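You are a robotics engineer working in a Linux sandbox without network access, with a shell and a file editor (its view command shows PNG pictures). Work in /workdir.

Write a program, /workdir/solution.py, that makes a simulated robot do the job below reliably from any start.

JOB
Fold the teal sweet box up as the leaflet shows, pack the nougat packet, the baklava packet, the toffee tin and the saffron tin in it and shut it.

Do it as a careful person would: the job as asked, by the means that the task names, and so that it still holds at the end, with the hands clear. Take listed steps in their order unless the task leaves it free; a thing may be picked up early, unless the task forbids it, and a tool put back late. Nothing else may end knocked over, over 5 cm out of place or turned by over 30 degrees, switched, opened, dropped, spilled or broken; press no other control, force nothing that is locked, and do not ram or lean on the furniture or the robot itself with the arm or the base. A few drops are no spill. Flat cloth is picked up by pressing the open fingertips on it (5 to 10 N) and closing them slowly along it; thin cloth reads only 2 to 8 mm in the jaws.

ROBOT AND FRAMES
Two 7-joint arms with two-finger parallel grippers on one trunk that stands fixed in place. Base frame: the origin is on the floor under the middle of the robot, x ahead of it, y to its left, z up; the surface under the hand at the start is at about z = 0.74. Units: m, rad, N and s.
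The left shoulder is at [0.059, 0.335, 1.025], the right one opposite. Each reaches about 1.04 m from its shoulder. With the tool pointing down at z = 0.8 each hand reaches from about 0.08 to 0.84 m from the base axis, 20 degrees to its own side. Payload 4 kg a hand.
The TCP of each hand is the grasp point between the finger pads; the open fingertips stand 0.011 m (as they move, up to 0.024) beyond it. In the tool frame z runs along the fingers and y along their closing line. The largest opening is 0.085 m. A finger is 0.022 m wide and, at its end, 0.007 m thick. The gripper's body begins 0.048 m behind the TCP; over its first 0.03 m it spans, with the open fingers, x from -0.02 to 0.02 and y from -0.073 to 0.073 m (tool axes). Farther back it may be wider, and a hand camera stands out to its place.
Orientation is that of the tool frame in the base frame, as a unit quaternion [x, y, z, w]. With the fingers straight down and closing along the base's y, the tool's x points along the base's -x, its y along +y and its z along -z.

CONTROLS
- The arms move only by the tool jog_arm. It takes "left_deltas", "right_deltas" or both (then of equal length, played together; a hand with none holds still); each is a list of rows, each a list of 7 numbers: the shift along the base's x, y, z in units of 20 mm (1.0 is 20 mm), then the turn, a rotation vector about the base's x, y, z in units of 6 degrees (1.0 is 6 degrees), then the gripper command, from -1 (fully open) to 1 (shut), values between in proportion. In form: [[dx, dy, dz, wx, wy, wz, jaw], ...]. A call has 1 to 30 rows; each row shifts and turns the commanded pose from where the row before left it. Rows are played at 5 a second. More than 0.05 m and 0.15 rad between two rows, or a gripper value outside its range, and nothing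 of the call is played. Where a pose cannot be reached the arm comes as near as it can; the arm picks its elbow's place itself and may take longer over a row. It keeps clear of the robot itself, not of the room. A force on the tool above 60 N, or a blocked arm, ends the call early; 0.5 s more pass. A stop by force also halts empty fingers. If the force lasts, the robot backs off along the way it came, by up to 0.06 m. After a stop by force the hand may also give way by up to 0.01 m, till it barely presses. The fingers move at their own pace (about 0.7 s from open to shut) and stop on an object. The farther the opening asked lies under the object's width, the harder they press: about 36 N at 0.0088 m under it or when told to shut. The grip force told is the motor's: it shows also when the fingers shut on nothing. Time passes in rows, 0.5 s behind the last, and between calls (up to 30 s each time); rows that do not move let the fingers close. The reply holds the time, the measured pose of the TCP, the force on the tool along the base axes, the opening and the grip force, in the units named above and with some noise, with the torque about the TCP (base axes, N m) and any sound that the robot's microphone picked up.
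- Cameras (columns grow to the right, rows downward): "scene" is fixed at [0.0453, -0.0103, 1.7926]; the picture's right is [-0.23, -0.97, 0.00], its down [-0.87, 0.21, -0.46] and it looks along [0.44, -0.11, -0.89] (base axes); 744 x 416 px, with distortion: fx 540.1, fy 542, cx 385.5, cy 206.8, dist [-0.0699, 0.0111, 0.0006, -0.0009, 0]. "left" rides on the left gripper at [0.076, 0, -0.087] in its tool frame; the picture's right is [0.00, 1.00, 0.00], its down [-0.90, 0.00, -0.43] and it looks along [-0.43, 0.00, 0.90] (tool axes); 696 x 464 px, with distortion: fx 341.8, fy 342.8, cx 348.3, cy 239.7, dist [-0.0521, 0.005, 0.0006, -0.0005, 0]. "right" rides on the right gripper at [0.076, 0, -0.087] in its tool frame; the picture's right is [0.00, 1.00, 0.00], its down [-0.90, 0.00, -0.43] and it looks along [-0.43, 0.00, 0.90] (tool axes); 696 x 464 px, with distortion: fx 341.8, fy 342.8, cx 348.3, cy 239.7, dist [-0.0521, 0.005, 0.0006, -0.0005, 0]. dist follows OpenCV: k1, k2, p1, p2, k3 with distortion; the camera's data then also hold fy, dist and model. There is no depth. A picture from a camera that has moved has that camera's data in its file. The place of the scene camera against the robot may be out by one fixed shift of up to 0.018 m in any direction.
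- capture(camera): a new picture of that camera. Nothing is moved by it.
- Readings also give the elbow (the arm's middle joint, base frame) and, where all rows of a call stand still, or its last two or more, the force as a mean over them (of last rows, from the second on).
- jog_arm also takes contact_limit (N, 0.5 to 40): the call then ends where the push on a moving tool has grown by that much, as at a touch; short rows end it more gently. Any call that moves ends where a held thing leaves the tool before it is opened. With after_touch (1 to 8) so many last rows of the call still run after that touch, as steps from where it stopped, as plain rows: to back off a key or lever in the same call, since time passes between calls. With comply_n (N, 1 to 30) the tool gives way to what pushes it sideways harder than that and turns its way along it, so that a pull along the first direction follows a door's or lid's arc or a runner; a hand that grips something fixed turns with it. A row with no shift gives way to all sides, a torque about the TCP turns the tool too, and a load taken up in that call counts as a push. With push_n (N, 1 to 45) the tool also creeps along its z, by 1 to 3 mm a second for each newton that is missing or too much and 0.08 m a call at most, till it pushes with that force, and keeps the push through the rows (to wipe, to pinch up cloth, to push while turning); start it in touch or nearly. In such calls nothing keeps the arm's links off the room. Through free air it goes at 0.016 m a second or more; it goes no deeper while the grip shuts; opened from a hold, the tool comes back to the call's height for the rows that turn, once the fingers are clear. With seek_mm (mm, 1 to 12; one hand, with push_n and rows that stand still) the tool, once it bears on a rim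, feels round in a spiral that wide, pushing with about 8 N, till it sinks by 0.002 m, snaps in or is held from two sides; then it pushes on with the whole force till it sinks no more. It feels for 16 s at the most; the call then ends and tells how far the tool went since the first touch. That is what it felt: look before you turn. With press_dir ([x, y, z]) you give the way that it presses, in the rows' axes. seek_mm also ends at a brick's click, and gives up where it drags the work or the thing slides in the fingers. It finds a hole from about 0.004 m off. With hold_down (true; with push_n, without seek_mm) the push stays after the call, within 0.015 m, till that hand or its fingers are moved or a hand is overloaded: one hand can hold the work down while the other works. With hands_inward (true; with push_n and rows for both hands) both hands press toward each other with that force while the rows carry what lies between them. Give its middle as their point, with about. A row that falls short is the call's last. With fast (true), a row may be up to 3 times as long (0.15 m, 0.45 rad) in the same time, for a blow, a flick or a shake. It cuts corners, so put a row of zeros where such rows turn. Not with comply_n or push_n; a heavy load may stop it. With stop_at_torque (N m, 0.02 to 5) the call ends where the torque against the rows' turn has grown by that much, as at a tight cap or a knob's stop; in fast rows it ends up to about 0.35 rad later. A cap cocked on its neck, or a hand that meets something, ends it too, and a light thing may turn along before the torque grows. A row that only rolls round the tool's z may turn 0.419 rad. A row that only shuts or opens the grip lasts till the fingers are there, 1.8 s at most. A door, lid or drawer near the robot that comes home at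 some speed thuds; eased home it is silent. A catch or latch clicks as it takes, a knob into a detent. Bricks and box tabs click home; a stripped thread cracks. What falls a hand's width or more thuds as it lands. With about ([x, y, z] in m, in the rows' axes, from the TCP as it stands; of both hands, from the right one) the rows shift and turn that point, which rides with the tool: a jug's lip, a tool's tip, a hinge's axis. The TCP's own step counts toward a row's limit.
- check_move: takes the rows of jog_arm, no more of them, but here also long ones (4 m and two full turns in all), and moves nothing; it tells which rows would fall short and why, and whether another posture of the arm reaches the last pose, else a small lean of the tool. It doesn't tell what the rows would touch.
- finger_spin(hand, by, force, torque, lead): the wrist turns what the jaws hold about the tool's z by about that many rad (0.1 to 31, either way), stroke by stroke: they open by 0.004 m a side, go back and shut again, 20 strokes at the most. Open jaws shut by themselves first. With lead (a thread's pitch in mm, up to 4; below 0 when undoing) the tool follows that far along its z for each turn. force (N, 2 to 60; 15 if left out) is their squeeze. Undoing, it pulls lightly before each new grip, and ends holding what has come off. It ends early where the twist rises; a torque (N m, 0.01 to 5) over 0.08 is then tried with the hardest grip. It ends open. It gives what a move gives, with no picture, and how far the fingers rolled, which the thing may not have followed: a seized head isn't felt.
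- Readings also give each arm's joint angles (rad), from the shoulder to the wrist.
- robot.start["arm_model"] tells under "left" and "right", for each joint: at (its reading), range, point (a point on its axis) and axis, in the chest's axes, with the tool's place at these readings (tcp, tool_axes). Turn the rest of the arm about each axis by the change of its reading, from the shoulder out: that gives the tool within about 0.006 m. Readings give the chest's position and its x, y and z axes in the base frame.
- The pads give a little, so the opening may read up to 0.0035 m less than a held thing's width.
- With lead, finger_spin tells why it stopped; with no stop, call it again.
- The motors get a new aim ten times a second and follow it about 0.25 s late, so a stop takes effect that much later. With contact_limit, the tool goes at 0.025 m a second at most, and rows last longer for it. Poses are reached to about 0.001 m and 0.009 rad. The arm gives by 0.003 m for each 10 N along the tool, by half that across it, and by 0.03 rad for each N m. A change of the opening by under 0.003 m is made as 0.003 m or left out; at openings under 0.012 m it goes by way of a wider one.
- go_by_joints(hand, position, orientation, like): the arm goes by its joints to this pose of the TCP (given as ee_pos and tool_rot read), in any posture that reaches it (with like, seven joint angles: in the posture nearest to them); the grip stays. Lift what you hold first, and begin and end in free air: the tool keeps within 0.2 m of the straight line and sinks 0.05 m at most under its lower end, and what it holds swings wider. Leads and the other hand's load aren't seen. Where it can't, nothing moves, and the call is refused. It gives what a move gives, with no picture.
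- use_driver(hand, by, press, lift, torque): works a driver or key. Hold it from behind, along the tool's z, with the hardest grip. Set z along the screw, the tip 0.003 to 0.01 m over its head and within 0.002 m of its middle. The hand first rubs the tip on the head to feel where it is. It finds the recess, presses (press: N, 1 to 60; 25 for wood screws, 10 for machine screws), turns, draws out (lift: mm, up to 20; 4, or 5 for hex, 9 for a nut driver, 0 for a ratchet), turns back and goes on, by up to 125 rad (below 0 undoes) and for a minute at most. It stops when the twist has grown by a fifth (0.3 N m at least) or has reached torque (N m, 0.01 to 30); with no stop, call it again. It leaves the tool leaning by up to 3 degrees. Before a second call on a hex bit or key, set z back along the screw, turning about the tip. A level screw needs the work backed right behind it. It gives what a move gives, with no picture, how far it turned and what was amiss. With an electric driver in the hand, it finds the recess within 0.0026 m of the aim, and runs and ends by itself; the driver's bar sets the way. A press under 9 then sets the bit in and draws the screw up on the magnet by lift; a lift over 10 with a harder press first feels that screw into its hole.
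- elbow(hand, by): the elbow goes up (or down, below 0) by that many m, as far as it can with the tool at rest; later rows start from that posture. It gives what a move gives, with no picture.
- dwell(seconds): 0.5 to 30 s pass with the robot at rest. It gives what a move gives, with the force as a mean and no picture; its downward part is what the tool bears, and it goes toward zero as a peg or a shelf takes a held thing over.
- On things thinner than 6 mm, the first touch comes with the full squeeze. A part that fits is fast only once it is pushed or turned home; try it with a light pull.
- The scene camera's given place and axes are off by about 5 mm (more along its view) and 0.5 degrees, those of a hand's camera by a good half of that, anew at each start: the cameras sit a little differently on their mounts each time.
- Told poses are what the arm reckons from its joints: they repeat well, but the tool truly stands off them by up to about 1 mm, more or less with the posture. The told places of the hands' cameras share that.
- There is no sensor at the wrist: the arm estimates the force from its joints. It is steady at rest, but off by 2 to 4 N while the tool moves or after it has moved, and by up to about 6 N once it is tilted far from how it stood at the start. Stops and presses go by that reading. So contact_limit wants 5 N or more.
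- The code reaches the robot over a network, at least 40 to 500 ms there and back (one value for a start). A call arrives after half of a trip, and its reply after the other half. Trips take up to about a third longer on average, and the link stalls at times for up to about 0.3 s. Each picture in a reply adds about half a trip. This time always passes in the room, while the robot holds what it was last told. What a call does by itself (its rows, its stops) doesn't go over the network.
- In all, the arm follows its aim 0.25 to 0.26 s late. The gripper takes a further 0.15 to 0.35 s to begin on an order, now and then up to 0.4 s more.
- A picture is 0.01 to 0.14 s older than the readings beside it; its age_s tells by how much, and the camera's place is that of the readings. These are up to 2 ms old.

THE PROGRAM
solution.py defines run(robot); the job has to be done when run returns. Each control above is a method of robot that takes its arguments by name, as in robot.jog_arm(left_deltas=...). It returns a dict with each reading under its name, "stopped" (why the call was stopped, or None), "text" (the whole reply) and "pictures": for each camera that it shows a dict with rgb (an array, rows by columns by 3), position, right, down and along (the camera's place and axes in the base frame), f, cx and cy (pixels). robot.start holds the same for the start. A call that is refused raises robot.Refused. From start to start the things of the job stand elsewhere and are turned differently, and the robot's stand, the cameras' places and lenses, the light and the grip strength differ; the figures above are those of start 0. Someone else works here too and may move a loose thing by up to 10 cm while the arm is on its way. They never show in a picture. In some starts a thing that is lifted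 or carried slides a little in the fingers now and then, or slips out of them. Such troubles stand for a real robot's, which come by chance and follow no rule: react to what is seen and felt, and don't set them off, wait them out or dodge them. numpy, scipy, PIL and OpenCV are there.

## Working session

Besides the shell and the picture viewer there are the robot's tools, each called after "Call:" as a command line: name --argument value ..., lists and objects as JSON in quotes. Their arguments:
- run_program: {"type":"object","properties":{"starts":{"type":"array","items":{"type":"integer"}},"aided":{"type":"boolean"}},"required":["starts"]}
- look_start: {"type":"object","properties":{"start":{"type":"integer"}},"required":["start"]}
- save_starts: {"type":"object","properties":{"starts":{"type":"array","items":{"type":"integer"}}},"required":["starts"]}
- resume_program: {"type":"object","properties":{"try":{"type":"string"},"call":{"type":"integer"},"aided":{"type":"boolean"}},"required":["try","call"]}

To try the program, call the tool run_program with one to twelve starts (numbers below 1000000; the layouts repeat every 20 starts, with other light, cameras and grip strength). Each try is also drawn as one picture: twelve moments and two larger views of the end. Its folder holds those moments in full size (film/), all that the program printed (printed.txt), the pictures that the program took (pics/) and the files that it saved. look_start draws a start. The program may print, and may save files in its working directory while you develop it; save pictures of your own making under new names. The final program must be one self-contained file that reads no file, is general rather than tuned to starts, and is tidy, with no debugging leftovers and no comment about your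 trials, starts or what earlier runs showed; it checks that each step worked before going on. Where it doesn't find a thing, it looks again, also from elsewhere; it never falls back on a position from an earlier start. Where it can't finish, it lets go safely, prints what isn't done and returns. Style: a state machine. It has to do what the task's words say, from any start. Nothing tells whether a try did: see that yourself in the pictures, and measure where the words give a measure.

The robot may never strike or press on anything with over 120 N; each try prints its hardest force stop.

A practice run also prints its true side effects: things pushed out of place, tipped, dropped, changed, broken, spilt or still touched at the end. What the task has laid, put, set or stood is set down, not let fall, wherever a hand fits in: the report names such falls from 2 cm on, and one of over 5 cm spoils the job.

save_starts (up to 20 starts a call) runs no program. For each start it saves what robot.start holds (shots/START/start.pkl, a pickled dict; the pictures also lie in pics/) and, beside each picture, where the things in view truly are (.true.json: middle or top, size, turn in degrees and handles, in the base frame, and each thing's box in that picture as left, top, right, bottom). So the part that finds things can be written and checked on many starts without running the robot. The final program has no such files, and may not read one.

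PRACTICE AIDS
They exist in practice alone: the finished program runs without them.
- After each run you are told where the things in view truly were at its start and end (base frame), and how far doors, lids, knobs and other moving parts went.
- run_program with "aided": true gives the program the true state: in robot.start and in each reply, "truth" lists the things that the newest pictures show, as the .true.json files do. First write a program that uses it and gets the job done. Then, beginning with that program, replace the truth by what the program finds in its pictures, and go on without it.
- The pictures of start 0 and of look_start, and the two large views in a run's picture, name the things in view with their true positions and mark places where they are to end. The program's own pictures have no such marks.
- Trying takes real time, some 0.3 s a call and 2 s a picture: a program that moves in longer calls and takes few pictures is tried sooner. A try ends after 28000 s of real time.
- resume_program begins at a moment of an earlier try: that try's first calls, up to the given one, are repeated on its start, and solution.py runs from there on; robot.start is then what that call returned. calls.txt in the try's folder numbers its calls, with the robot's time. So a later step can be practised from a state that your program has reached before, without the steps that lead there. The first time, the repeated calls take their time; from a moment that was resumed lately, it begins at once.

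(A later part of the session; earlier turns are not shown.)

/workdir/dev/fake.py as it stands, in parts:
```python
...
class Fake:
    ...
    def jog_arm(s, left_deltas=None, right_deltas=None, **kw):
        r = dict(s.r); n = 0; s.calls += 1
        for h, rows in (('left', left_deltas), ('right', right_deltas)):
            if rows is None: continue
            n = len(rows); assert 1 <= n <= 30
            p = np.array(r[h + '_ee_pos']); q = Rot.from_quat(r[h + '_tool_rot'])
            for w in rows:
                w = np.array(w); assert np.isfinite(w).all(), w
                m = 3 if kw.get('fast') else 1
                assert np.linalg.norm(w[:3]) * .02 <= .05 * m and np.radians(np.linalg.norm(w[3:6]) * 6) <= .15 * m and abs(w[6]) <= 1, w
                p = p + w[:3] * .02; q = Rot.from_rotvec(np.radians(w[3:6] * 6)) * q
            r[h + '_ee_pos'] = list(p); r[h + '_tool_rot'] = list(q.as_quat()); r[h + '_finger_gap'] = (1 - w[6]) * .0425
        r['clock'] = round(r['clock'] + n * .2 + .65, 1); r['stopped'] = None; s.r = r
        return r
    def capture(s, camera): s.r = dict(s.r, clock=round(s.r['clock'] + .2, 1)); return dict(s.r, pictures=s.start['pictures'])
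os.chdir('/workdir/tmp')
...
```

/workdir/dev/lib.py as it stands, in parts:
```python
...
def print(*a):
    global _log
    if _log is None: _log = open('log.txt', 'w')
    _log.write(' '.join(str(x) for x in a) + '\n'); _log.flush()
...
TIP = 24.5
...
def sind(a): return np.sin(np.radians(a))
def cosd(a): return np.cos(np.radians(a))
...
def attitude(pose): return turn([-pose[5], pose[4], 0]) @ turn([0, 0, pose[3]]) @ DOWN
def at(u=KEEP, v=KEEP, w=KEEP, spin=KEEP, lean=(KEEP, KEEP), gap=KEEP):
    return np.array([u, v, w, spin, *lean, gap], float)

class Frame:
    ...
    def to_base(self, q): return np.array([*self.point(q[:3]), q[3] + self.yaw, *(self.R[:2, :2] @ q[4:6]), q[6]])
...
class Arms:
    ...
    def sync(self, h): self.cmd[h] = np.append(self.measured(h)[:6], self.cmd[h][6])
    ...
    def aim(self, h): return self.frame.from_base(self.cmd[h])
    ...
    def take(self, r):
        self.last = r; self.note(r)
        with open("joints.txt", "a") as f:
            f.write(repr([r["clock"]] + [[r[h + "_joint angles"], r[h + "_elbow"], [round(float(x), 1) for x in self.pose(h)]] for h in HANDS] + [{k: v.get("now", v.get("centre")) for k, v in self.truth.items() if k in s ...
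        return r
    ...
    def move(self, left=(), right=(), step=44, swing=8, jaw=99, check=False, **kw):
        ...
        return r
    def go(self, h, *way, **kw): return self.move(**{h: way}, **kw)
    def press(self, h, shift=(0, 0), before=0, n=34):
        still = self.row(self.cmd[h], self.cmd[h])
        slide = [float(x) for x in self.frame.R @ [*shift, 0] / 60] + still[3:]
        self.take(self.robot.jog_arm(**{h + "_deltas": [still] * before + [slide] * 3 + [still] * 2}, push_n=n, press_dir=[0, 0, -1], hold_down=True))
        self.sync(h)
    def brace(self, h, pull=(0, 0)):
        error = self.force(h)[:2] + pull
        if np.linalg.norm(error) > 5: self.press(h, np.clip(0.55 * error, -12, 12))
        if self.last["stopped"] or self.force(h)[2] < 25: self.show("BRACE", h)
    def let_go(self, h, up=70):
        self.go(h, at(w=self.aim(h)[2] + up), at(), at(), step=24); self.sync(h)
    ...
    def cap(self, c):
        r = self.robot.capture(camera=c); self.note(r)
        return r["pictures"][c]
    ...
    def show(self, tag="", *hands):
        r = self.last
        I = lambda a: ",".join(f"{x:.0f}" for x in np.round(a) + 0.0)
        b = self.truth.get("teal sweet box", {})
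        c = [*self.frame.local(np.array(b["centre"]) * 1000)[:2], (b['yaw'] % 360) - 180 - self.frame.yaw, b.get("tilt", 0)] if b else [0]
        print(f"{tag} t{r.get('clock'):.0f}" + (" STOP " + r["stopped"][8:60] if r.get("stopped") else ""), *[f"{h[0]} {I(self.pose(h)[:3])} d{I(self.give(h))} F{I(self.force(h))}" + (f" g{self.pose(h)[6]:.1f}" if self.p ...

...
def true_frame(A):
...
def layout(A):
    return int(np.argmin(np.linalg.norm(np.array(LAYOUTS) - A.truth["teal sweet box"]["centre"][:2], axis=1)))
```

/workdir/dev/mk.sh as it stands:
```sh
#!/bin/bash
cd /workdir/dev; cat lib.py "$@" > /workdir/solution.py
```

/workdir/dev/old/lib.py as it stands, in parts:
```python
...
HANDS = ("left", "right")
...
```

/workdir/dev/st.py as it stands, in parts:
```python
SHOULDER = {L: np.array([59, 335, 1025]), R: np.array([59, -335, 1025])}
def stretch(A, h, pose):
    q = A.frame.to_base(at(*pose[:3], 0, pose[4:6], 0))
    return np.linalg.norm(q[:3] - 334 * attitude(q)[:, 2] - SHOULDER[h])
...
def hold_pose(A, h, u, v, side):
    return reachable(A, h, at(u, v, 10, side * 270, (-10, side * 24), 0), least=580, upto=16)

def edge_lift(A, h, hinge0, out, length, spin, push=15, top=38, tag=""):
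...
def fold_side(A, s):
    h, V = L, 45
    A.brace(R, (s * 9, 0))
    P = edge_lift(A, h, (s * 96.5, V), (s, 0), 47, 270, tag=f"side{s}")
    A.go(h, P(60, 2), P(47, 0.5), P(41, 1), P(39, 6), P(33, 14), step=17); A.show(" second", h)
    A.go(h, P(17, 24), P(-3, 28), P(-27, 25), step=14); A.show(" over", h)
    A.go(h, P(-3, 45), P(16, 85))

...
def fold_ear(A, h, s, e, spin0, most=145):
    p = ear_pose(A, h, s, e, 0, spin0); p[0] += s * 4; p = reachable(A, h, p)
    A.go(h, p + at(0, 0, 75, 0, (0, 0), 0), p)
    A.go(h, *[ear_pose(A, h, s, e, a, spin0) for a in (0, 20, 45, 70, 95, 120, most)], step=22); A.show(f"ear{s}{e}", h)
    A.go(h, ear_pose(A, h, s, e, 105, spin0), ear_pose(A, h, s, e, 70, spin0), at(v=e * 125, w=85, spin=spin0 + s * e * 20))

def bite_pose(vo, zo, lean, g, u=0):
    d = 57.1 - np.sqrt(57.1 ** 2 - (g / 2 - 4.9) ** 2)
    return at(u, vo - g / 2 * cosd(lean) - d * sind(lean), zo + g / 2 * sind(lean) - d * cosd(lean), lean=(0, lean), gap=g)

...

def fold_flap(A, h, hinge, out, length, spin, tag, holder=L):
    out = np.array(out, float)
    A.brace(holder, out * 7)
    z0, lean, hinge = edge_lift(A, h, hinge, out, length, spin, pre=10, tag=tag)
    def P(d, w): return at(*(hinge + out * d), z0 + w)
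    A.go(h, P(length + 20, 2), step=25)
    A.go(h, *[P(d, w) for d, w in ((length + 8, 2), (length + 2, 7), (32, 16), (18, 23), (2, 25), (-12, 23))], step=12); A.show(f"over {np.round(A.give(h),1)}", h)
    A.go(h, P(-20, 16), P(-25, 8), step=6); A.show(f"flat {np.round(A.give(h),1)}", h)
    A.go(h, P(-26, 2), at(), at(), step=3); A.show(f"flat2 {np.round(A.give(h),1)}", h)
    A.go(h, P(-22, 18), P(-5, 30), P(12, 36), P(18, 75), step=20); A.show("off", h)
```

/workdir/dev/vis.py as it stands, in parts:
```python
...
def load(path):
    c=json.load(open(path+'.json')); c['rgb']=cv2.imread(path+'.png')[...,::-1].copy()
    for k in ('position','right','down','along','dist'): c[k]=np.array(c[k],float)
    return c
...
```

```bash
cd /workdir; python3 - <<'E'
import numpy as np
np.set_printoptions(suppress=True, linewidth=220, precision=2)
for s in ('011_start7','011_start9','011_start4'):
    print(s)
    rows=[eval(l) for l in open(f'runs/{s}/joints.txt')]
    for i in [0,1,2,3,10,13,16,24,26,27,28,31,34,38,43,50,56]:
        if i<len(rows):
            r=rows[i]; print(i,r[0],*[ (np.array(h[0]),np.array(h[1]),np.round(h[2][:6]).astype(int)) for h in r[1:3]]).__class__ if 0 else print(i,r[0],*[f"{np.array(h[0])} e{np.array(h[1])} {np.round(h[2][:6]).astype(int)} |" for h in r[1:3]])
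import pickle
s=pickle.load(open('shots/0/start.pkl','rb'))
print(s['arm_model'])
E
```

```text
011_start7
0 4.8 [ 0.73  1.13  1.75  1.28 -1.18  1.85 -0.92] e[0.35 0.08 1.2 ] [-60 221 199 -90   0   0] | [ 0.72  1.11  1.62  1.17 -1.4   1.71 -1.13] e[ 0.35 -0.09  1.21] [  30 -220  199   90  -10  -10] |
1 8.9 [ 0.94  0.74  0.75  1.6  -0.56  1.03 -1.59] e[0.23 0.1  1.33] [-155   44   90  270    0    0] | [ 0.95  1.36  1.37  1.36 -1.78  1.42 -1.15] e[0.31 0.   1.11] [   0  -20   10 -270  -10  -24] |
2 11.2 [ 0.94  0.74  0.75  1.6  -0.56  1.03 -1.59] e[0.23 0.1  1.33] [-155   45   90  270    0    0] | [ 0.97  1.35  1.35  1.43 -1.82  1.38 -1.07] e[0.3  0.01 1.11] [   0  -19    7 -270  -13  -25] |
3 12.4 [ 0.85  0.9   0.65  1.59 -0.65  0.95 -1.51] e[0.28 0.09 1.28] [-156   45    4  270    4    0] | [ 0.97  1.35  1.35  1.43 -1.82  1.38 -1.07] e[0.3  0.01 1.11] [  -1  -19    7 -270  -13  -25] |
10 24.5 [ 0.82  0.84  0.7   1.4  -0.56  1.18 -1.59] e[0.28 0.1  1.3 ] [-120   45   84  270    4    0] | [ 0.97  1.35  1.34  1.44 -1.82  1.38 -1.07] e[0.3  0.01 1.11] [  -1  -20    7 -270  -13  -25] |
13 30.5 [ 0.47  1.34  0.66  0.46 -0.6   1.2  -1.76] e[0.43 0.15 1.12] [156  45   5 270 -14   0] | [ 0.95  1.35  1.34  1.39 -1.79  1.39 -1.1 ] e[0.31 0.   1.11] [  -1  -19    7 -270  -11  -25] |
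16 35.2 [ 0.53  1.28  0.7   0.63 -0.65  1.11 -1.7 ] e[0.41 0.13 1.14] [148  45  11 270 -15   0] | [ 0.95  1.35  1.34  1.39 -1.79  1.39 -1.1 ] e[0.31 0.   1.11] [  -1  -19    7 -270  -11  -25] |
24 51.1 [-0.07  1.19 -0.57  0.62  0.18  1.42 -0.54] e[0.45 0.36 1.19] [ 65 126  84 200   4  20] | [ 0.95  1.35  1.33  1.39 -1.79  1.39 -1.1 ] e[0.31 0.   1.11] [   0  -19    6 -270  -11  -25] |
26 56.5 [-0.21  1.21 -0.98  1.22  0.59  1.12  0.52] e[0.44 0.42 1.18] [-66  60  13 115  10  19] | [ 0.95  1.35  1.33  1.39 -1.79  1.39 -1.1 ] e[0.31 0.   1.11] [   0  -19    6 -270  -11  -25] |
27 58.8 [-0.38  0.89 -0.86  1.55  0.43  0.8  -0.13] e[0.36 0.46 1.29] [-64 125  84 160  -4  20] | [ 0.95  1.35  1.33  1.39 -1.79  1.38 -1.1 ] e[0.31 0.   1.11] [   0  -19    6 -270  -11  -25] |
28 60.5 [-0.38  0.89 -0.86  1.55  0.43  0.8  -0.13] e[0.36 0.46 1.29] [-66 125  84 160  -4  20] | [ 0.96  1.35  1.33  1.41 -1.8   1.37 -1.09] e[0.3  0.   1.11] [  -1  -19    6 -270  -12  -25] |
31 65.9 [-0.04  1.05 -0.48  1.18  0.57  1.06 -0.52] e[0.42 0.35 1.24] [ -1 198   0 180   0  -4] | [ 0.96  1.35  1.33  1.41 -1.8   1.37 -1.09] e[0.3  0.   1.11] [  -1  -19    6 -270  -12  -25] |
34 71.5 [-0.1   1.04 -0.53  1.2   0.54  1.04 -0.46] e[0.42 0.37 1.24] [ -1 204   4 180   0   0] | [ 0.96  1.35  1.33  1.41 -1.8   1.37 -1.09] e[0.3  0.   1.11] [  -1  -19    6 -270  -12  -25] |
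38 81.7 [-0.58  1.34 -1.03  1.19  0.16  0.99  0.04] e[0.4  0.56 1.12] [  0 128  53 180   0  50] | [ 0.96  1.35  1.33  1.41 -1.79  1.37 -1.09] e[0.3  0.   1.11] [  -1  -19    6 -270  -12  -25] |
43 89.8 [ 0.13  1.07 -0.5   1.04  0.48  1.13 -0.59] e[0.42 0.29 1.23] [  0  74  22 179   0   0] | [ 0.96  1.35  1.33  1.41 -1.79  1.37 -1.09] e[0.3  0.   1.11] [  -1  -18    6 -270  -12  -25] |
011_start9
0 4.8 [ 0.43  0.29  0.83  1.87 -0.24  1.08 -1.12] e[0.18 0.29 1.43] [-60 220 200 270   0   0] | [ 1.09  1.06  1.62  1.29 -1.25  1.81 -1.3 ] e[ 0.24 -0.01  1.22] [  31 -220  200   90    1  -10] |
1 7.9 [ 0.88  0.32  0.67  2.28 -0.34  0.63 -1.58] e[0.15 0.23 1.42] [-155   44   90  270    0    0] | [ 1.24  1.3   1.29  1.37 -1.66  1.44 -1.4 ] e[0.2  0.05 1.13] [   0  -20   10 -270    1  -24] |
2 10.6 [ 0.88  0.32  0.67  2.28 -0.34  0.63 -1.58] e[0.15 0.23 1.42] [-155   45   90  270    0    0] | [ 1.25  1.29  1.27  1.42 -1.69  1.4  -1.34] e[0.2  0.05 1.13] [   0  -20    7 -270    0  -26] |
3 12.1 [ 0.64  0.58  0.44  2.29 -0.61  0.45 -1.3 ] e[0.25 0.2  1.38] [-156   45    5  270    4    0] | [ 1.25  1.29  1.27  1.42 -1.69  1.4  -1.34] e[0.2  0.05 1.13] [   0  -20    7 -270    0  -25] |
10 25.8 [ 0.75  0.44  0.63  2.13 -0.39  0.76 -1.48] e[0.2  0.21 1.4 ] [-120   46   84  270    4    0] | [ 1.25  1.29  1.27  1.42 -1.69  1.4  -1.34] e[0.19 0.05 1.13] [   0  -20    7 -270   -1  -25] |
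13 32.0 [ 0.42  0.95  0.52  1.39 -0.54  0.87 -1.38] e[0.38 0.2  1.27] [156  46   4 270  -4   0] | [ 1.24  1.29  1.26  1.39 -1.67  1.41 -1.37] e[0.2  0.05 1.13] [   0  -19    6 -270    1  -25] |
16 38.1 [ 0.44  0.9   0.52  1.46 -0.54  0.82 -1.37] e[0.36 0.2  1.28] [147  46  12 270  -6   0] | [ 1.24  1.29  1.26  1.39 -1.67  1.41 -1.37] e[0.2  0.05 1.13] [   0  -19    6 -270    1  -25] |
24 57.3 [-0.62  0.86 -0.75  1.52  0.24  1.02 -0.47] e[0.31 0.52 1.3 ] [ 63 126  84 200   4  20] | [ 1.24  1.29  1.26  1.39 -1.67  1.41 -1.36] e[0.2  0.05 1.13] [   0  -19    6 -270    1  -25] |
26 64.0 [-0.71  1.02 -1.04  1.94  0.71  0.81  0.44] e[0.32 0.57 1.25] [-67  62  13 115  10  18] | [ 1.24  1.29  1.26  1.39 -1.67  1.41 -1.36] e[0.2  0.05 1.13] [   1  -19    6 -270    1  -25] |
27 66.5 [-1.02  0.72 -1.08  2.11  0.5   0.62 -0.02] e[0.2  0.57 1.34] [-65 126  85 160  -4  19] | [ 1.24  1.29  1.25  1.39 -1.67  1.41 -1.36] e[0.2  0.05 1.13] [   1  -19    6 -270    1  -25] |
28 69.0 [-1.02  0.72 -1.08  2.11  0.5   0.63 -0.01] e[0.2  0.57 1.34] [-66 126  85 160  -4  19] | [ 1.24  1.29  1.25  1.4  -1.67  1.4  -1.36] e[0.2  0.05 1.14] [   0  -19    6 -270    0  -25] |
31 75.3 [-0.44  0.77 -0.52  1.91  0.72  0.67 -0.61] e[0.32 0.46 1.33] [ -2 198   0 180   0  -4] | [ 1.24  1.29  1.25  1.4  -1.67  1.4  -1.36] e[0.2  0.05 1.14] [   0  -19    6 -270    0  -25] |
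34 81.3 [-0.55  0.79 -0.58  1.89  0.67  0.67 -0.49] e[0.31 0.49 1.32] [ -1 204   2 180   0   0] | [ 1.24  1.29  1.25  1.4  -1.67  1.4  -1.36] e[0.2  0.05 1.14] [   0  -19    6 -270    0  -25] |
38 91.8 [-1.15  1.28 -1.11  1.71  0.28  0.9   0.12] e[0.22 0.7  1.15] [ -2 128  52 180   0  50] | [ 1.24  1.29  1.25  1.4  -1.67  1.4  -1.36] e[0.2  0.05 1.14] [   0  -19    6 -270    0  -25] |
43 103.4 [-0.24  0.73 -0.55  1.88  0.56  0.68 -0.69] e[0.33 0.4  1.34] [ -1  72  24 180   0   1] | [ 1.24  1.29  1.25  1.4  -1.67  1.39 -1.36] e[0.2  0.05 1.14] [   0  -19    6 -270    0  -25] |
011_start4
0 4.8 [ 1.26  0.82  1.87  1.99 -0.78  1.49 -0.75] e[0.17 0.04 1.31] [-60 220 199 -90   0   0] | [ 0.86  1.03  1.59  1.42 -1.03  1.99 -0.98] e[ 0.31 -0.06  1.24] [  31 -220  200   90   16  -10] |
1 9.8 [ 1.53  0.48  1.04  2.17 -0.59  0.81 -1.68] e[0.08 0.13 1.4 ] [-150   55   96  270    0    0] | [ 0.98  1.13  1.03  1.59 -1.36  1.51 -1.13] e[ 0.28 -0.02  1.2 ] [   0  -20   10 -270   16  -24] |
{'left': {'at': [-0.16301, 0.48817, -0.66759, 1.51495, 0.31398, 1.24407, 2.59094], 'range': [[-3.05433, 3.05433], [-2.19911, 2.19911], [-3.05433, 3.05433], [0.03491, 2.53073], [-3.05433, 3.05433], [-2.04204, 2.04204], [-3.05433, 3.05433]], 'point': [[0.06, 0.33, -0.1284], [0.0591, 0.3353, 0.0], [0.1555, 0.3576, 0.1858], [0.2502, 0.3681, 0.3735], [0.4163, 0.2598, 0.3089], [0.502, 0.2074, 0.2752], [0.5024, 0.2074, 0.1077]], 'axis': [[0.0, 0.0, -1.0], [-0.1623, 0.9867, 0.0], [0.4628, 0.0761, 0.8832], [0.412, 0.8637, -0.2904], [0.8095, -0.4932, -0.3186], [0.5211, 0.8535, 0.0025], [0.0034, 0.0008, -1.0]], 'slides': [False, False, False, False, False, False, False], 'tcp': [0.5029, 0.2075, -0.0343], 'tool_axes': [[-1.0, -0.0026, -0.0034], [-0.0026, 1.0, 0.0008], [0.0034, 0.0008, -1.0]]}, 'right': {'at': [-0.47962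, 0.54786, -1.18944, 1.38422, 0.50859, 1.53746, 2.46755], 'range': [[-3.05433, 3.05433], [-2.19911, 2.19911], [-3.05433, 3.05433], [0.03491, 2.53073], [-3.05433, 3.05433], [-2.04204, 2.04204], [-3.05433, 3.05433]], 'point': [[0.06, -0.33, -0.1284], [0.0575, -0.3348, 0.0], [0.1518, -0.391, 0.1796], [0.2456, -0.4371, 0.3623], [0.4055, -0.3033, 0.3586], [0.4884, -0.2375, 0.3552], [0.4889, -0.2377, 0.1878]], 'axis': [[0.0, 0.0, 1.0], [0.4614, 0.8872, 0.0], [-0.4621, 0.2403, -0.8537], [-0.5312, 0.6958, 0.4834], [-0.7835, -0.6205, 0.0322], [-0.6209, 0.7838, -0.0038], [-0.0033, 0.0023, 1.0]], 'slides': [False, False, False, False, False, False, False], 'tcp': [0.4893, -0.238, 0.0457], 'tool_axes': [[-1.0, 0.0041, -0.0033], [0.0041, 1.0, -0.0023], [0.0033, -0.0023, -1.0]]}}
```

```bash
cd /workdir/dev; python3 - <<'E'
s=open('lib.py').read()
s=s.replace("""    def go(self, h, *way, **kw)""","""    def travel(self, h, pose, out=0.5):
        q = self.frame.to_base(np.where(np.isnan(pose), self.aim(h), pose))
        M = attitude(q)
        side = 1 if h == L else -1
        wrist = q[:3] - 334 * M[:, 2] - SHOULDER[h]
        inward = -side * np.arctan2(wrist[1], wrist[0])
        like = [inward - 0.8 * out, 0.75, -out, 1.5, 0.5 * out, 1.1, float(np.clip(2.85 - np.radians(side * q[3]) - inward, -2.8, 2.8))]
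        r = self.take(self.robot.go_by_joints(hand=h, position=[float(x) for x in (q[:3] - TIP * M[:, 2]) / 1000], orientation=[float(x) for x in Rot.from_matrix(M).as_quat()], like=[float(x) for x in like]))
        self.cmd[h] = np.append(q[:6], self.cmd[h][6]); self.sync(h)
        print("travel", h, r["clock"], r["stopped"], np.round(like, 2), r[h + "_joint angles"], r[h + "_elbow"])
    def go(self, h, *way, **kw)""")
open('lib.py','w').write(s)
s=open('st.py').read()
i=s.index('def bite_pose'); j=s.index('def fold_flap')
s=s[:i]+'''def finger_pose(u, v, w, lean, g):
    """The left hand's pose that has the inner finger's pad end at (v, w)."""
    d = 57.1 - np.sqrt(57.1 ** 2 - max(g / 2 - 4.9, 0) ** 2)
    return at(u, v + g / 2 * cosd(lean) - d * sind(lean), w - g / 2 * sind(lean) - d * cosd(lean), lean=(0, lean), gap=g)

def wall_pose(A, s, v):
    pose = at(s * 96.5, v, 16, -270, (0, -20), 0)
    while stretch(A, R, pose) > 712 and pose[5] > -40: pose[5] -= 1
    return pose

def pinch_side(A, s, v, gap=0):
    p = wall_pose(A, s, v)
    wide = p + at(s * 16, 0, 0, 0, (0, 0), 44)
    A.go(R, wide + at(0, -20, 65, 0, (0, 0), 0), wide)
    A.go(R, p + at(s * 2, 0, 0, 0, (0, 0), 9), p + at(0, 0, 0, 0, (0, 0), gap), at(), jaw=9); A.show(f"pinch {s} {p[5]}")

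def front(A, U, early):
    h = L
    def hold():
        A.let_go(R); pinch_side(A, -1, -25); A.press(R, n=25); A.show("held", R)
    if early: hold()
    A.brace(R, (0, 5))
    edge_lift(A, h, (-83 if early else 0, 143), (0, 1), 50, 180, push=12, top=62, tag="front")
    if not early: hold()
    A.go(h, at(U, 212, 30, lean=(0, 0)), at(w=2.5), at(v=201, lean=(0, 5)), step=25)
    for grp in (((196, 10, 15), (191, 24, 25), (180, 42, 32)), ((160, 62, 35), (132, 77, 35), (98, 86, 35))):
        A.go(h, *[at(U, v, z, lean=(0, l)) for v, z, l in grp], step=14); A.show(" raise")
    for v, z, l, g in ((78, 84, 28, 15), (62, 73, 18, 30), (55, 60, 8, 42)):
        A.go(h, finger_pose(U, v, z, l, g), step=8, jaw=6); A.show(f" hook{l}", h)
    A.cap(L)
    A.go(R, at(u=-100, gap=20), at(), at(w=A.aim(R)[2] + 80), at(), step=24); A.sync(R); A.show("near free")
    pinch_side(A, 1, -55, 5)
    A.cap(L)
    for v, z, gap in ((53, 46, 41), (56, 30, 38), (66, 18, 27.5), (79, 12, 14)):
        A.go(h, finger_pose(U, v, z, 0, gap), step=6, jaw=4); A.show(f" bite{gap}", h)
        if gap in (38, 14): A.cap(L)
    A.go(h, at(v=88.2, gap=7), at(), at()); A.show(f" 7 {A.last['left_gripper_force']}", h)
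    A.go(h, at(gap=0), at(), at()); A.show(f" 0 {A.last['left_gripper_force']}", h)
    A.cap(L)
    A.go(R, at(gap=25), at(), at(w=100))
    A.go(h, at(gap=30), at(), at(w=90)); A.show("free", h)

'''+s[j:]
open('st.py','w').write(s)
E
cat > e10.py <<'E'

def run(robot):
    A = Arms(robot)
    k = layout(A)
    true_frame(A)
    H = hold_pose(A, R, 0, -20, -1)
    above = H + at(0, -40, 100, 0, (0, 0), 0)
    if k in (0, 7):
        A.travel(R, above); A.travel(L, at(-100, 130, 170, 270, (0, 0)), 0.2)
    else:
        A.move(left=[at(spin=270)], right=[at(spin=-270)], swing=23.9)
        print(A.last["clock"], *[(A.last[h + "_joint angles"], A.last[h + "_elbow"]) for h in HANDS])
        A.move(left=[at(-60, 220, 200, 270, (0, 0), 0)], right=[above])
        for h in HANDS:
            print(A.last["clock"], A.last[h + "_joint angles"], A.last[h + "_elbow"])
            A.take(robot.elbow(hand=h, by=0.3))
            print(A.last["clock"], A.last[h + "_joint angles"], A.last[h + "_elbow"])
    A.cap("scene")
    A.move(left=[at(-155, 45, 90, gap=0)], right=[H])
    A.press(R, (-11 + 0.2 * H[4], -3), 4); A.show(f"press {H[4]}", R)
    print(*[(A.last[h + "_joint angles"], A.last[h + "_elbow"]) for h in HANDS])
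    fold_side(A, -1)
    A.go(L, at(0, 70, 95))
    fold_side(A, 1)
    true_frame(A)
    A.go(L, at(120, 125, 90, 180), fast=True)
    fold_ear(A, L, 1, 1, 180)
    fold_ear(A, L, -1, 1, 180)
    A.cap("scene")
    true_frame(A)
    front(A, *{0: (0, 0), 7: (-40, 1), 4: (-40, 1), 5: (-40, 0)}[k])
    A.cap(L); A.cap("scene"); A.show("end")
E
python3 - <<'E'
s=open('/workdir/dev/fake.py').read()
s=s.replace("    def capture(","""    def go_by_joints(s, hand, position, orientation, like=None):
        s.r = dict(s.r, clock=s.r['clock'] + 4, stopped=None); s.r[hand + '_ee_pos'] = position; s.r[hand + '_tool_rot'] = orientation; return s.r
    def elbow(s, hand, by): return s.r
    def capture(""")
s=s.replace("assert np.linalg.norm(w[:3]) * .02 <= .05 * m and","m = 2.79 if m == 1 and np.linalg.norm(w[:3]) < 0.01 else m\n                assert np.linalg.norm(w[:3]) * .02 <= .05 * m and")
open('/workdir/dev/fake.py','w').write(s)
E
./mk.sh st.py e10.py; python3 fake.py 0 4 5 7; tail -25 ../tmp/log.txt
```

```text
0 ok 149.4 87
4 ok 149.0 90
5 ok 148.0 89
7 ok 151.0 88
pinch -1 -20.0 t95 l -65,125,85 d0,0,0 F0,0,0 r -97,-25,16 d0,0,0 F0,0,0  
held t97 r -97,-25,16 d0,0,0 F0,0,0  
BRACE t98 r -97,-22,16 d0,0,0 F0,0,0  
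front lean[-0 -4] z0 -5.5 z -5.5 give -0.0 t104 l -83,195,-6 d0,0,0 F0,0,0  
 19 t106 l -83,185,11 d0,0,0 F0,0,0  
front lean[-0 -8] z0 -5.0 z -5.0 give -0.0 t111 l -83,195,-5 d0,0,0 F0,0,0  
 19 t113 l -83,186,11 d0,0,0 F0,0,0  
front lean[-0 -1] z0 -5.9 z -5.9 give -0.0 t118 l -83,195,-6 d0,0,0 F0,0,0  
 19 t120 l -83,185,10 d0,0,0 F0,0,0  
 released t123 l -83,211,38 d0,0,0 F0,0,0  
 raise t127 l -40,180,42 d0,0,0 F0,0,0 r -97,-22,16 d0,0,0 F0,0,0  
 raise t129 l -40,98,86 d0,0,0 F0,0,0 r -97,-22,16 d0,0,0 F0,0,0  
 hook28 t130 l -40,85,80 d0,0,0 F0,0,0 g15.0  
 hook18 t132 l -40,76,68 d0,0,0 F0,0,0 g30.0  
 hook8 t133 l -40,75,55 d0,0,0 F0,0,0 g42.0  
near free t135 l -40,75,55 d0,0,0 F0,0,0 g42.0 r -100,-22,96 d0,0,0 F0,0,0 g20.0  
pinch 1 -28.0 t139 l -40,75,55 d0,0,0 F0,0,0 g42.0 r 96,-55,16 d0,0,0 F0,0,0 g5.0  
 bite41 t141 l -40,73,44 d0,0,0 F0,0,0 g41.0  
 bite38 t142 l -40,75,28 d0,0,0 F0,0,0 g38.0  
 bite27.5 t143 l -40,80,17 d0,0,0 F0,0,0 g27.5  
 bite14 t145 l -40,86,12 d0,0,0 F0,0,0 g14.0  
 7 0.0 t146 l -40,88,12 d0,0,0 F0,0,0 g7.0  
 0 0.0 t147 l -40,88,12 d0,0,0 F0,0,0  
free t151 l -40,88,90 d0,0,0 F0,0,0 g30.0  
end t151 l -40,88,90 d0,0,0 F0,0,0 g30.0 r 96,-55,100 d0,0,0 F0,0,0 g25.0  
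```

Call:
run_program --starts '[0,4,5,7]' --aided true

```text
start 0: the program ran to its end; ended at 147 s after 75 calls; force stops 0; side effects: none; picture: runs/012_start0/film.png
truly, at the start (base frame, m): teal sweet box middle [0.493, -0.027, 0.745], turned 178.0 degrees; nougat packet middle [0.588, 0.276, 0.754], turned -2.0 degrees; teal sweet box inside top [0.493, -0.029, 0.747], turned 178.0 degrees; baklava packet middle [0.361, -0.489, 0.753], turned -121.0 degrees; toffee tin middle [0.412, 0.365, 0.749], turned 15.0 degrees; saffron tin middle [0.612, -0.437, 0.753], turned -107.0 degrees; teal sweet box inner wall middle [0.498, 0.143, 0.745], turned to 0.0 degrees (shut 90.0, open 0.0); teal sweet box wall top middle [0.497, 0.116, 0.745], turned to -0.0 degrees (shut 90.0, open 0.0); teal sweet box front wall middle [0.496, 0.089, 0.745], turned to -0.0 degrees (shut 90.0, open 0.0); teal sweet box left front ear middle [0.617, 0.086, 0.745], turned to -0.0 degrees (shut 90.0, open 0.0); teal sweet box right front ear middle [0.376, 0.094, 0.745], turned to -0.0 degrees (shut 90.0, open 0.0); teal sweet box lid middle [0.486, -0.253, 0.745], turned to 0.0 degrees (shut 90.0, open 0.0); teal sweet box back wall middle [0.489, -0.143, 0.745], turned to -0.0 degrees (shut 90.0, open 0.0); teal sweet box left lid wing middle [0.596, -0.26, 0.745], turned to 0.0 degrees (shut 90.0, open 0.0); teal sweet box right lid wing middle [0.375, -0.253, 0.745], turned to 0.0 degrees (shut 90.0, open 0.0); teal sweet box lid flap middle [0.482, -0.359, 0.745], turned to 0.0 degrees (shut 90.0, open 0.0)
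truly, at the end (base frame, m): teal sweet box middle [0.489, -0.026, 0.745], turned 178.0 degrees; nougat packet middle [0.589, 0.277, 0.754], turned -2.0 degrees; teal sweet box inside top [0.489, -0.028, 0.747], turned 178.0 degrees; baklava packet middle [0.361, -0.489, 0.753], turned -121.0 degrees; toffee tin middle [0.412, 0.365, 0.749], turned 15.0 degrees; saffron tin middle [0.612, -0.436, 0.753], turned -107.0 degrees; teal sweet box left back ear middle [0.591, -0.144, 0.768], turned to -0.3 degrees (shut 90.0, open 0.0); teal sweet box left front ear middle [0.572, 0.07, 0.778], turned to 69.7 degrees (shut 90.0, open 0.0); teal sweet box front wall middle [0.492, 0.089, 0.746], turned to 0.2 degrees (shut 90.0, open 0.0); teal sweet box left side middle [0.594, -0.029, 0.768], turned to 68.8 degrees (shut 90.0, open 0.0); teal sweet box right front ear middle [0.413, 0.074, 0.778], turned to 70.6 degrees (shut 90.0, open 0.0); teal sweet box wall top middle [0.493, 0.117, 0.746], turned to 10.4 degrees (shut 90.0, open 0.0); teal sweet box inner wall middle [0.494, 0.143, 0.754], turned to 6.3 degrees (shut 90.0, open 0.0); grey work mat middle [0.491, -0.087, 0.742], turned -92.0 degrees; teal sweet box back wall middle [0.486, -0.142, 0.745], turned to -0.0 degrees (shut 90.0, open 0.0); teal sweet box right side middle [0.384, -0.023, 0.768], turned to 69.1 degrees (shut 90.0, open 0.0)
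truly, parts that move: teal sweet box inner wall turns from 90 (shut) to 0 (open) degrees: 0 at the start, 0 to 6.3 on the way, 6.3 at the end; teal sweet box wall top turns from 90 (shut) to 0 (open) degrees: -0 at the start, -0 to 10.4 on the way, 10.4 at the end; teal sweet box front wall turns from 90 (shut) to 0 (open) degrees: -0 at the start, -0 to 4.7 on the way, 0.2 at the end; teal sweet box left front ear turns from 90 (shut) to 0 (open) degrees: -0 at the start, -0.3 to 139.1 on the way, 69.7 at the end; teal sweet box right front ear turns from 90 (shut) to 0 (open) degrees: -0 at the start, -1.3 to 139.8 on the way, 70.6 at the end; teal sweet box lid turns from 90 (shut) to 0 (open) degrees: 0 at the start, 0 to 0 on the way, 0 at the end; teal sweet box back wall turns from 90 (shut) to 0 (open) degrees: -0 at the start, -0 to 0.2 on the way, -0 at the end; teal sweet box left lid wing turns from 90 (shut) to 0 (open) degrees: 0 at the start, 0 to 0 on the way, 0 at the end

start 4: the program ran to its end; ended at 138 s after 77 calls; force stops 0; side effects: none; picture: runs/012_start4/film.png
truly, at the start (base frame, m): teal sweet box middle [0.447, 0.043, 0.745], turned 180.0 degrees; nougat packet middle [0.382, 0.391, 0.753], turned -159.0 degrees; teal sweet box inside top [0.447, 0.042, 0.747], turned 180.0 degrees; baklava packet middle [0.491, -0.435, 0.752], turned 58.0 degrees; toffee tin middle [0.503, 0.393, 0.752], turned -148.0 degrees; saffron tin middle [0.401, -0.362, 0.753], turned 63.0 degrees; teal sweet box lid middle [0.446, -0.183, 0.745], turned to 0.0 degrees (shut 90.0, open 0.0); teal sweet box left lid wing middle [0.557, -0.187, 0.745], turned to 0.0 degrees (shut 90.0, open 0.0); teal sweet box lid flap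 middle [0.446, -0.289, 0.745], turned to 0.0 degrees (shut 90.0, open 0.0); teal sweet box wall top middle [0.448, 0.186, 0.745], turned to -0.0 degrees (shut 90.0, open 0.0); teal sweet box inner wall middle [0.448, 0.213, 0.745], turned to 0.0 degrees (shut 90.0, open 0.0); teal sweet box front wall middle [0.448, 0.159, 0.745], turned to -0.0 degrees (shut 90.0, open 0.0); teal sweet box right front ear middle [0.327, 0.161, 0.745], turned to -0.0 degrees (shut 90.0, open 0.0); teal sweet box back wall middle [0.447, -0.073, 0.745], turned to -0.0 degrees (shut 90.0, open 0.0); teal sweet box right lid wing middle [0.335, -0.186, 0.745], turned to 0.0 degrees (shut 90.0, open 0.0); teal sweet box left back ear middle [0.567, -0.073, 0.745], turned to 0.0 degrees (shut 90.0, open 0.0)
truly, at the end (base frame, m): teal sweet box middle [0.445, 0.043, 0.745], turned 180.0 degrees; nougat packet middle [0.382, 0.391, 0.753], turned -159.0 degrees; teal sweet box inside top [0.445, 0.042, 0.747], turned 180.0 degrees; toffee tin middle [0.503, 0.393, 0.752], turned -148.0 degrees; saffron tin middle [0.401, -0.362, 0.753], turned 63.0 degrees; teal sweet box right front ear middle [0.364, 0.145, 0.777], turned to 63.5 degrees (shut 90.0, open 0.0); teal sweet box left back ear middle [0.549, -0.073, 0.768], turned to -1.3 degrees (shut 90.0, open 0.0); teal sweet box left side middle [0.55, 0.043, 0.768], turned to 69.3 degrees (shut 90.0, open 0.0); teal sweet box front wall middle [0.445, 0.159, 0.747], turned to 2.8 degrees (shut 90.0, open 0.0); teal sweet box wall top middle [0.446, 0.186, 0.749], turned to 14.1 degrees (shut 90.0, open 0.0); teal sweet box inner wall middle [0.446, 0.211, 0.76], turned to 8.4 degrees (shut 90.0, open 0.0); teal sweet box left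 front ear middle [0.524, 0.14, 0.778], turned to 72.8 degrees (shut 90.0, open 0.0); teal sweet box right side middle [0.339, 0.044, 0.768], turned to 68.7 degrees (shut 90.0, open 0.0); grey work mat middle [0.447, -0.016, 0.742], turned -90.0 degrees; teal sweet box back wall middle [0.444, -0.072, 0.745], turned to 0.0 degrees (shut 90.0, open 0.0); box leaflet middle [0.744, -0.041, 0.873], turned -93.0 degrees
truly, parts that move: teal sweet box lid turns from 90 (shut) to 0 (open) degrees: 0 at the start, 0 to 0 on the way, 0 at the end; teal sweet box left lid wing turns from 90 (shut) to 0 (open) degrees: 0 at the start, 0 to 0 on the way, 0 at the end; teal sweet box lid flap turns from 90 (shut) to 0 (open) degrees: 0 at the start, 0 to 0 on the way, 0 at the end; teal sweet box wall top turns from 90 (shut) to 0 (open) degrees: -0 at the start, -0 to 19.6 on the way, 14.1 at the end; teal sweet box inner wall turns from 90 (shut) to 0 (open) degrees: 0 at the start, 0 to 20.6 on the way, 8.4 at the end; teal sweet box front wall turns from 90 (shut) to 0 (open) degrees: -0 at the start, -0 to 11.6 on the way, 2.8 at the end; teal sweet box right front ear turns from 90 (shut) to 0 (open) degrees: -0 at the start, -1.4 to 139.7 on the way, 63.5 at the end; teal sweet box back wall turns from 90 (shut) to 0 (open) degrees: -0 at the start, -0 to 0.3 on the way, 0 at the end

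start 5: the program ran to its end; ended at 151 s after 90 calls; force stops 0; side effects: sweet box inner is still touched; picture: runs/012_start5/film.png
truly, at the start (base frame, m): teal sweet box middle [0.649, 0.129, 0.745], turned 177.0 degrees; nougat packet middle [0.604, 0.545, 0.75], turned 36.0 degrees; teal sweet box inside top [0.649, 0.128, 0.747], turned 177.0 degrees; baklava packet middle [0.61, -0.377, 0.75], turned 9.0 degrees; toffee tin middle [0.731, 0.431, 0.753], turned 42.0 degrees; saffron tin middle [0.658, -0.282, 0.753], turned -64.0 degrees; teal sweet box right front ear middle [0.534, 0.252, 0.745], turned to -0.0 degrees (shut 90.0, open 0.0); teal sweet box right side middle [0.528, 0.135, 0.745], turned to 0.0 degrees (shut 90.0, open 0.0); teal sweet box front wall middle [0.654, 0.245, 0.745], turned to -0.0 degrees (shut 90.0, open 0.0); teal sweet box wall top middle [0.655, 0.272, 0.745], turned to -0.0 degrees (shut 90.0, open 0.0); teal sweet box inner wall middle [0.656, 0.299, 0.745], turned to 0.0 degrees (shut 90.0, open 0.0); teal sweet box right lid wing middle [0.528, -0.095, 0.745], turned to 0.0 degrees (shut 90.0, open 0.0); teal sweet box right back ear middle [0.523, 0.019, 0.745], turned to 0.0 degrees (shut 90.0, open 0.0); grey work mat middle [0.646, 0.07, 0.742], turned -93.0 degrees; teal sweet box lid flap middle [0.634, -0.203, 0.745], turned to 0.0 degrees (shut 90.0, open 0.0); teal sweet box lid middle [0.639, -0.097, 0.745], turned to 0.0 degrees (shut 90.0, open 0.0)
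truly, at the end (base frame, m): teal sweet box middle [0.66, 0.104, 0.745], turned 178.0 degrees; nougat packet middle [0.604, 0.545, 0.75], turned 36.0 degrees; teal sweet box inside top [0.66, 0.103, 0.747], turned 178.0 degrees; baklava packet middle [0.61, -0.377, 0.75], turned 9.0 degrees; toffee tin middle [0.733, 0.432, 0.753], turned 42.0 degrees; saffron tin middle [0.659, -0.281, 0.753], turned -64.0 degrees; teal sweet box inner wall middle [0.663, 0.194, 0.823], turned to 6.9 degrees (shut 90.0, open 0.0); teal sweet box wall top middle [0.663, 0.2, 0.797], turned to 11.6 degrees (shut 90.0, open 0.0); teal sweet box front wall middle [0.663, 0.198, 0.77], turned to 84.5 degrees (shut 90.0, open 0.0); teal sweet box left side middle [0.78, 0.1, 0.745], turned to 0.0 degrees (shut 90.0, open 0.0); teal sweet box left back ear middle [0.776, -0.015, 0.746], turned to 0.3 degrees (shut 90.0, open 0.0); teal sweet box right front ear middle [0.544, 0.226, 0.746], turned to 0.0 degrees (shut 90.0, open 0.0); grey work mat middle [0.648, 0.07, 0.742], turned -93.0 degrees; teal sweet box back wall middle [0.656, -0.011, 0.745], turned to 0.0 degrees (shut 90.0, open 0.0); teal sweet box right side middle [0.539, 0.109, 0.746], turned to 0.0 degrees (shut 90.0, open 0.0); teal sweet box left front ear middle [0.785, 0.217, 0.746], turned to 0.0 degrees (shut 90.0, open 0.0)
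truly, parts that move: teal sweet box right front ear turns from 90 (shut) to 0 (open) degrees: -0 at the start, -0 to -0 on the way, 0 at the end; teal sweet box right side turns from 90 (shut) to 0 (open) degrees: 0 at the start, 0 to 0.1 on the way, 0 at the end; teal sweet box front wall turns from 90 (shut) to 0 (open) degrees: -0 at the start, -0 to 141.7 on the way, 84.5 at the end; teal sweet box wall top turns from 90 (shut) to 0 (open) degrees: -0 at the start, -0 to 23.5 on the way, 11.6 at the end; teal sweet box inner wall turns from 90 (shut) to 0 (open) degrees: 0 at the start, 0 to 14.7 on the way, 6.9 at the end; teal sweet box right lid wing turns from 90 (shut) to 0 (open) degrees: 0 at the start, 0 to 0 on the way, 0 at the end; teal sweet box right back ear turns from 90 (shut) to 0 (open) degrees: 0 at the start, 0 to 0.2 on the way, 0.2 at the end; teal sweet box lid flap turns from 90 (shut) to 0 (open) degrees: 0 at the start, 0 to 0 on the way, 0 at the end

start 7: the program ran to its end; ended at 134 s after 71 calls; force stops 1, the hardest at 60 N; side effects: none; picture: runs/012_start7/film.png
truly, at the start (base frame, m): teal sweet box middle [0.656, 0.044, 0.745], turned 179.0 degrees; nougat packet middle [0.564, 0.391, 0.753], turned -37.0 degrees; teal sweet box inside top [0.656, 0.042, 0.747], turned 179.0 degrees; baklava packet middle [0.486, -0.383, 0.754], turned 114.0 degrees; toffee tin middle [0.724, 0.28, 0.753], turned -132.0 degrees; saffron tin middle [0.571, -0.39, 0.753], turned -74.0 degrees; teal sweet box right lid wing middle [0.543, -0.184, 0.745], turned to 0.0 degrees (shut 90.0, open 0.0); teal sweet box right back ear middle [0.535, -0.07, 0.745], turned to 0.0 degrees (shut 90.0, open 0.0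); teal sweet box inner wall middle [0.658, 0.214, 0.745], turned to 0.0 degrees (shut 90.0, open 0.0); teal sweet box lid middle [0.654, -0.182, 0.745], turned to 0.0 degrees (shut 90.0, open 0.0); teal sweet box right front ear middle [0.537, 0.163, 0.745], turned to -0.0 degrees (shut 90.0, open 0.0); teal sweet box wall top middle [0.658, 0.187, 0.745], turned to -0.0 degrees (shut 90.0, open 0.0); teal sweet box front wall middle [0.658, 0.16, 0.745], turned to -0.0 degrees (shut 90.0, open 0.0); teal sweet box back wall middle [0.655, -0.072, 0.745], turned to -0.0 degrees (shut 90.0, open 0.0); teal sweet box lid flap middle [0.653, -0.288, 0.745], turned to 0.0 degrees (shut 90.0, open 0.0); grey work mat middle [0.656, -0.016, 0.742], turned -91.0 degrees
truly, at the end (base frame, m): teal sweet box middle [0.779, -0.012, 0.745], turned 174.0 degrees; nougat packet middle [0.564, 0.391, 0.753], turned -36.0 degrees; teal sweet box inside top [0.778, -0.014, 0.747], turned 174.0 degrees; baklava packet middle [0.486, -0.383, 0.754], turned 114.0 degrees; toffee tin middle [0.724, 0.281, 0.753], turned -132.0 degrees; saffron tin middle [0.571, -0.39, 0.753], turned -74.0 degrees; teal sweet box right front ear middle [0.684, 0.116, 0.767], turned to -5.9 degrees (shut 90.0, open 0.0); teal sweet box right side middle [0.674, -0.001, 0.768], turned to 69.3 degrees (shut 90.0, open 0.0); grey work mat middle [0.656, -0.016, 0.742], turned -91.0 degrees; teal sweet box back wall middle [0.766, -0.127, 0.746], turned to 0.1 degrees (shut 90.0, open 0.0); teal sweet box right back ear middle [0.661, -0.115, 0.768], turned to -1.3 degrees (shut 90.0, open 0.0); teal sweet box left side middle [0.884, -0.023, 0.768], turned to 67.9 degrees (shut 90.0, open 0.0); teal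 sweet box left front ear middle [0.869, 0.077, 0.778], turned to 69.7 degrees (shut 90.0, open 0.0); teal sweet box front wall middle [0.791, 0.103, 0.746], turned to 0.5 degrees (shut 90.0, open 0.0); teal sweet box wall top middle [0.794, 0.13, 0.747], turned to 13.1 degrees (shut 90.0, open 0.0); teal sweet box inner wall middle [0.797, 0.156, 0.756], turned to 6.1 degrees (shut 90.0, open 0.0)
truly, parts that move: teal sweet box right lid wing turns from 90 (shut) to 0 (open) degrees: 0 at the start, 0 to 0 on the way, 0 at the end; teal sweet box right back ear turns from 90 (shut) to 0 (open) degrees: 0 at the start, -1.3 to 0 on the way, -1.3 at the end; teal sweet box inner wall turns from 90 (shut) to 0 (open) degrees: 0 at the start, 0 to 19.4 on the way, 6.1 at the end; teal sweet box lid turns from 90 (shut) to 0 (open) degrees: 0 at the start, 0 to 0 on the way, 0 at the end; teal sweet box right front ear turns from 90 (shut) to 0 (open) degrees: -0 at the start, -5.9 to 139.6 on the way, -5.9 at the end; teal sweet box wall top turns from 90 (shut) to 0 (open) degrees: -0 at the start, -0 to 26.3 on the way, 13.1 at the end; teal sweet box front wall turns from 90 (shut) to 0 (open) degrees: -0 at the start, -0 to 10.5 on the way, 0.5 at the end; teal sweet box back wall turns from 90 (shut) to 0 (open) degrees: -0 at the start, -0 to 0.5 on the way, 0.1 at the end
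```

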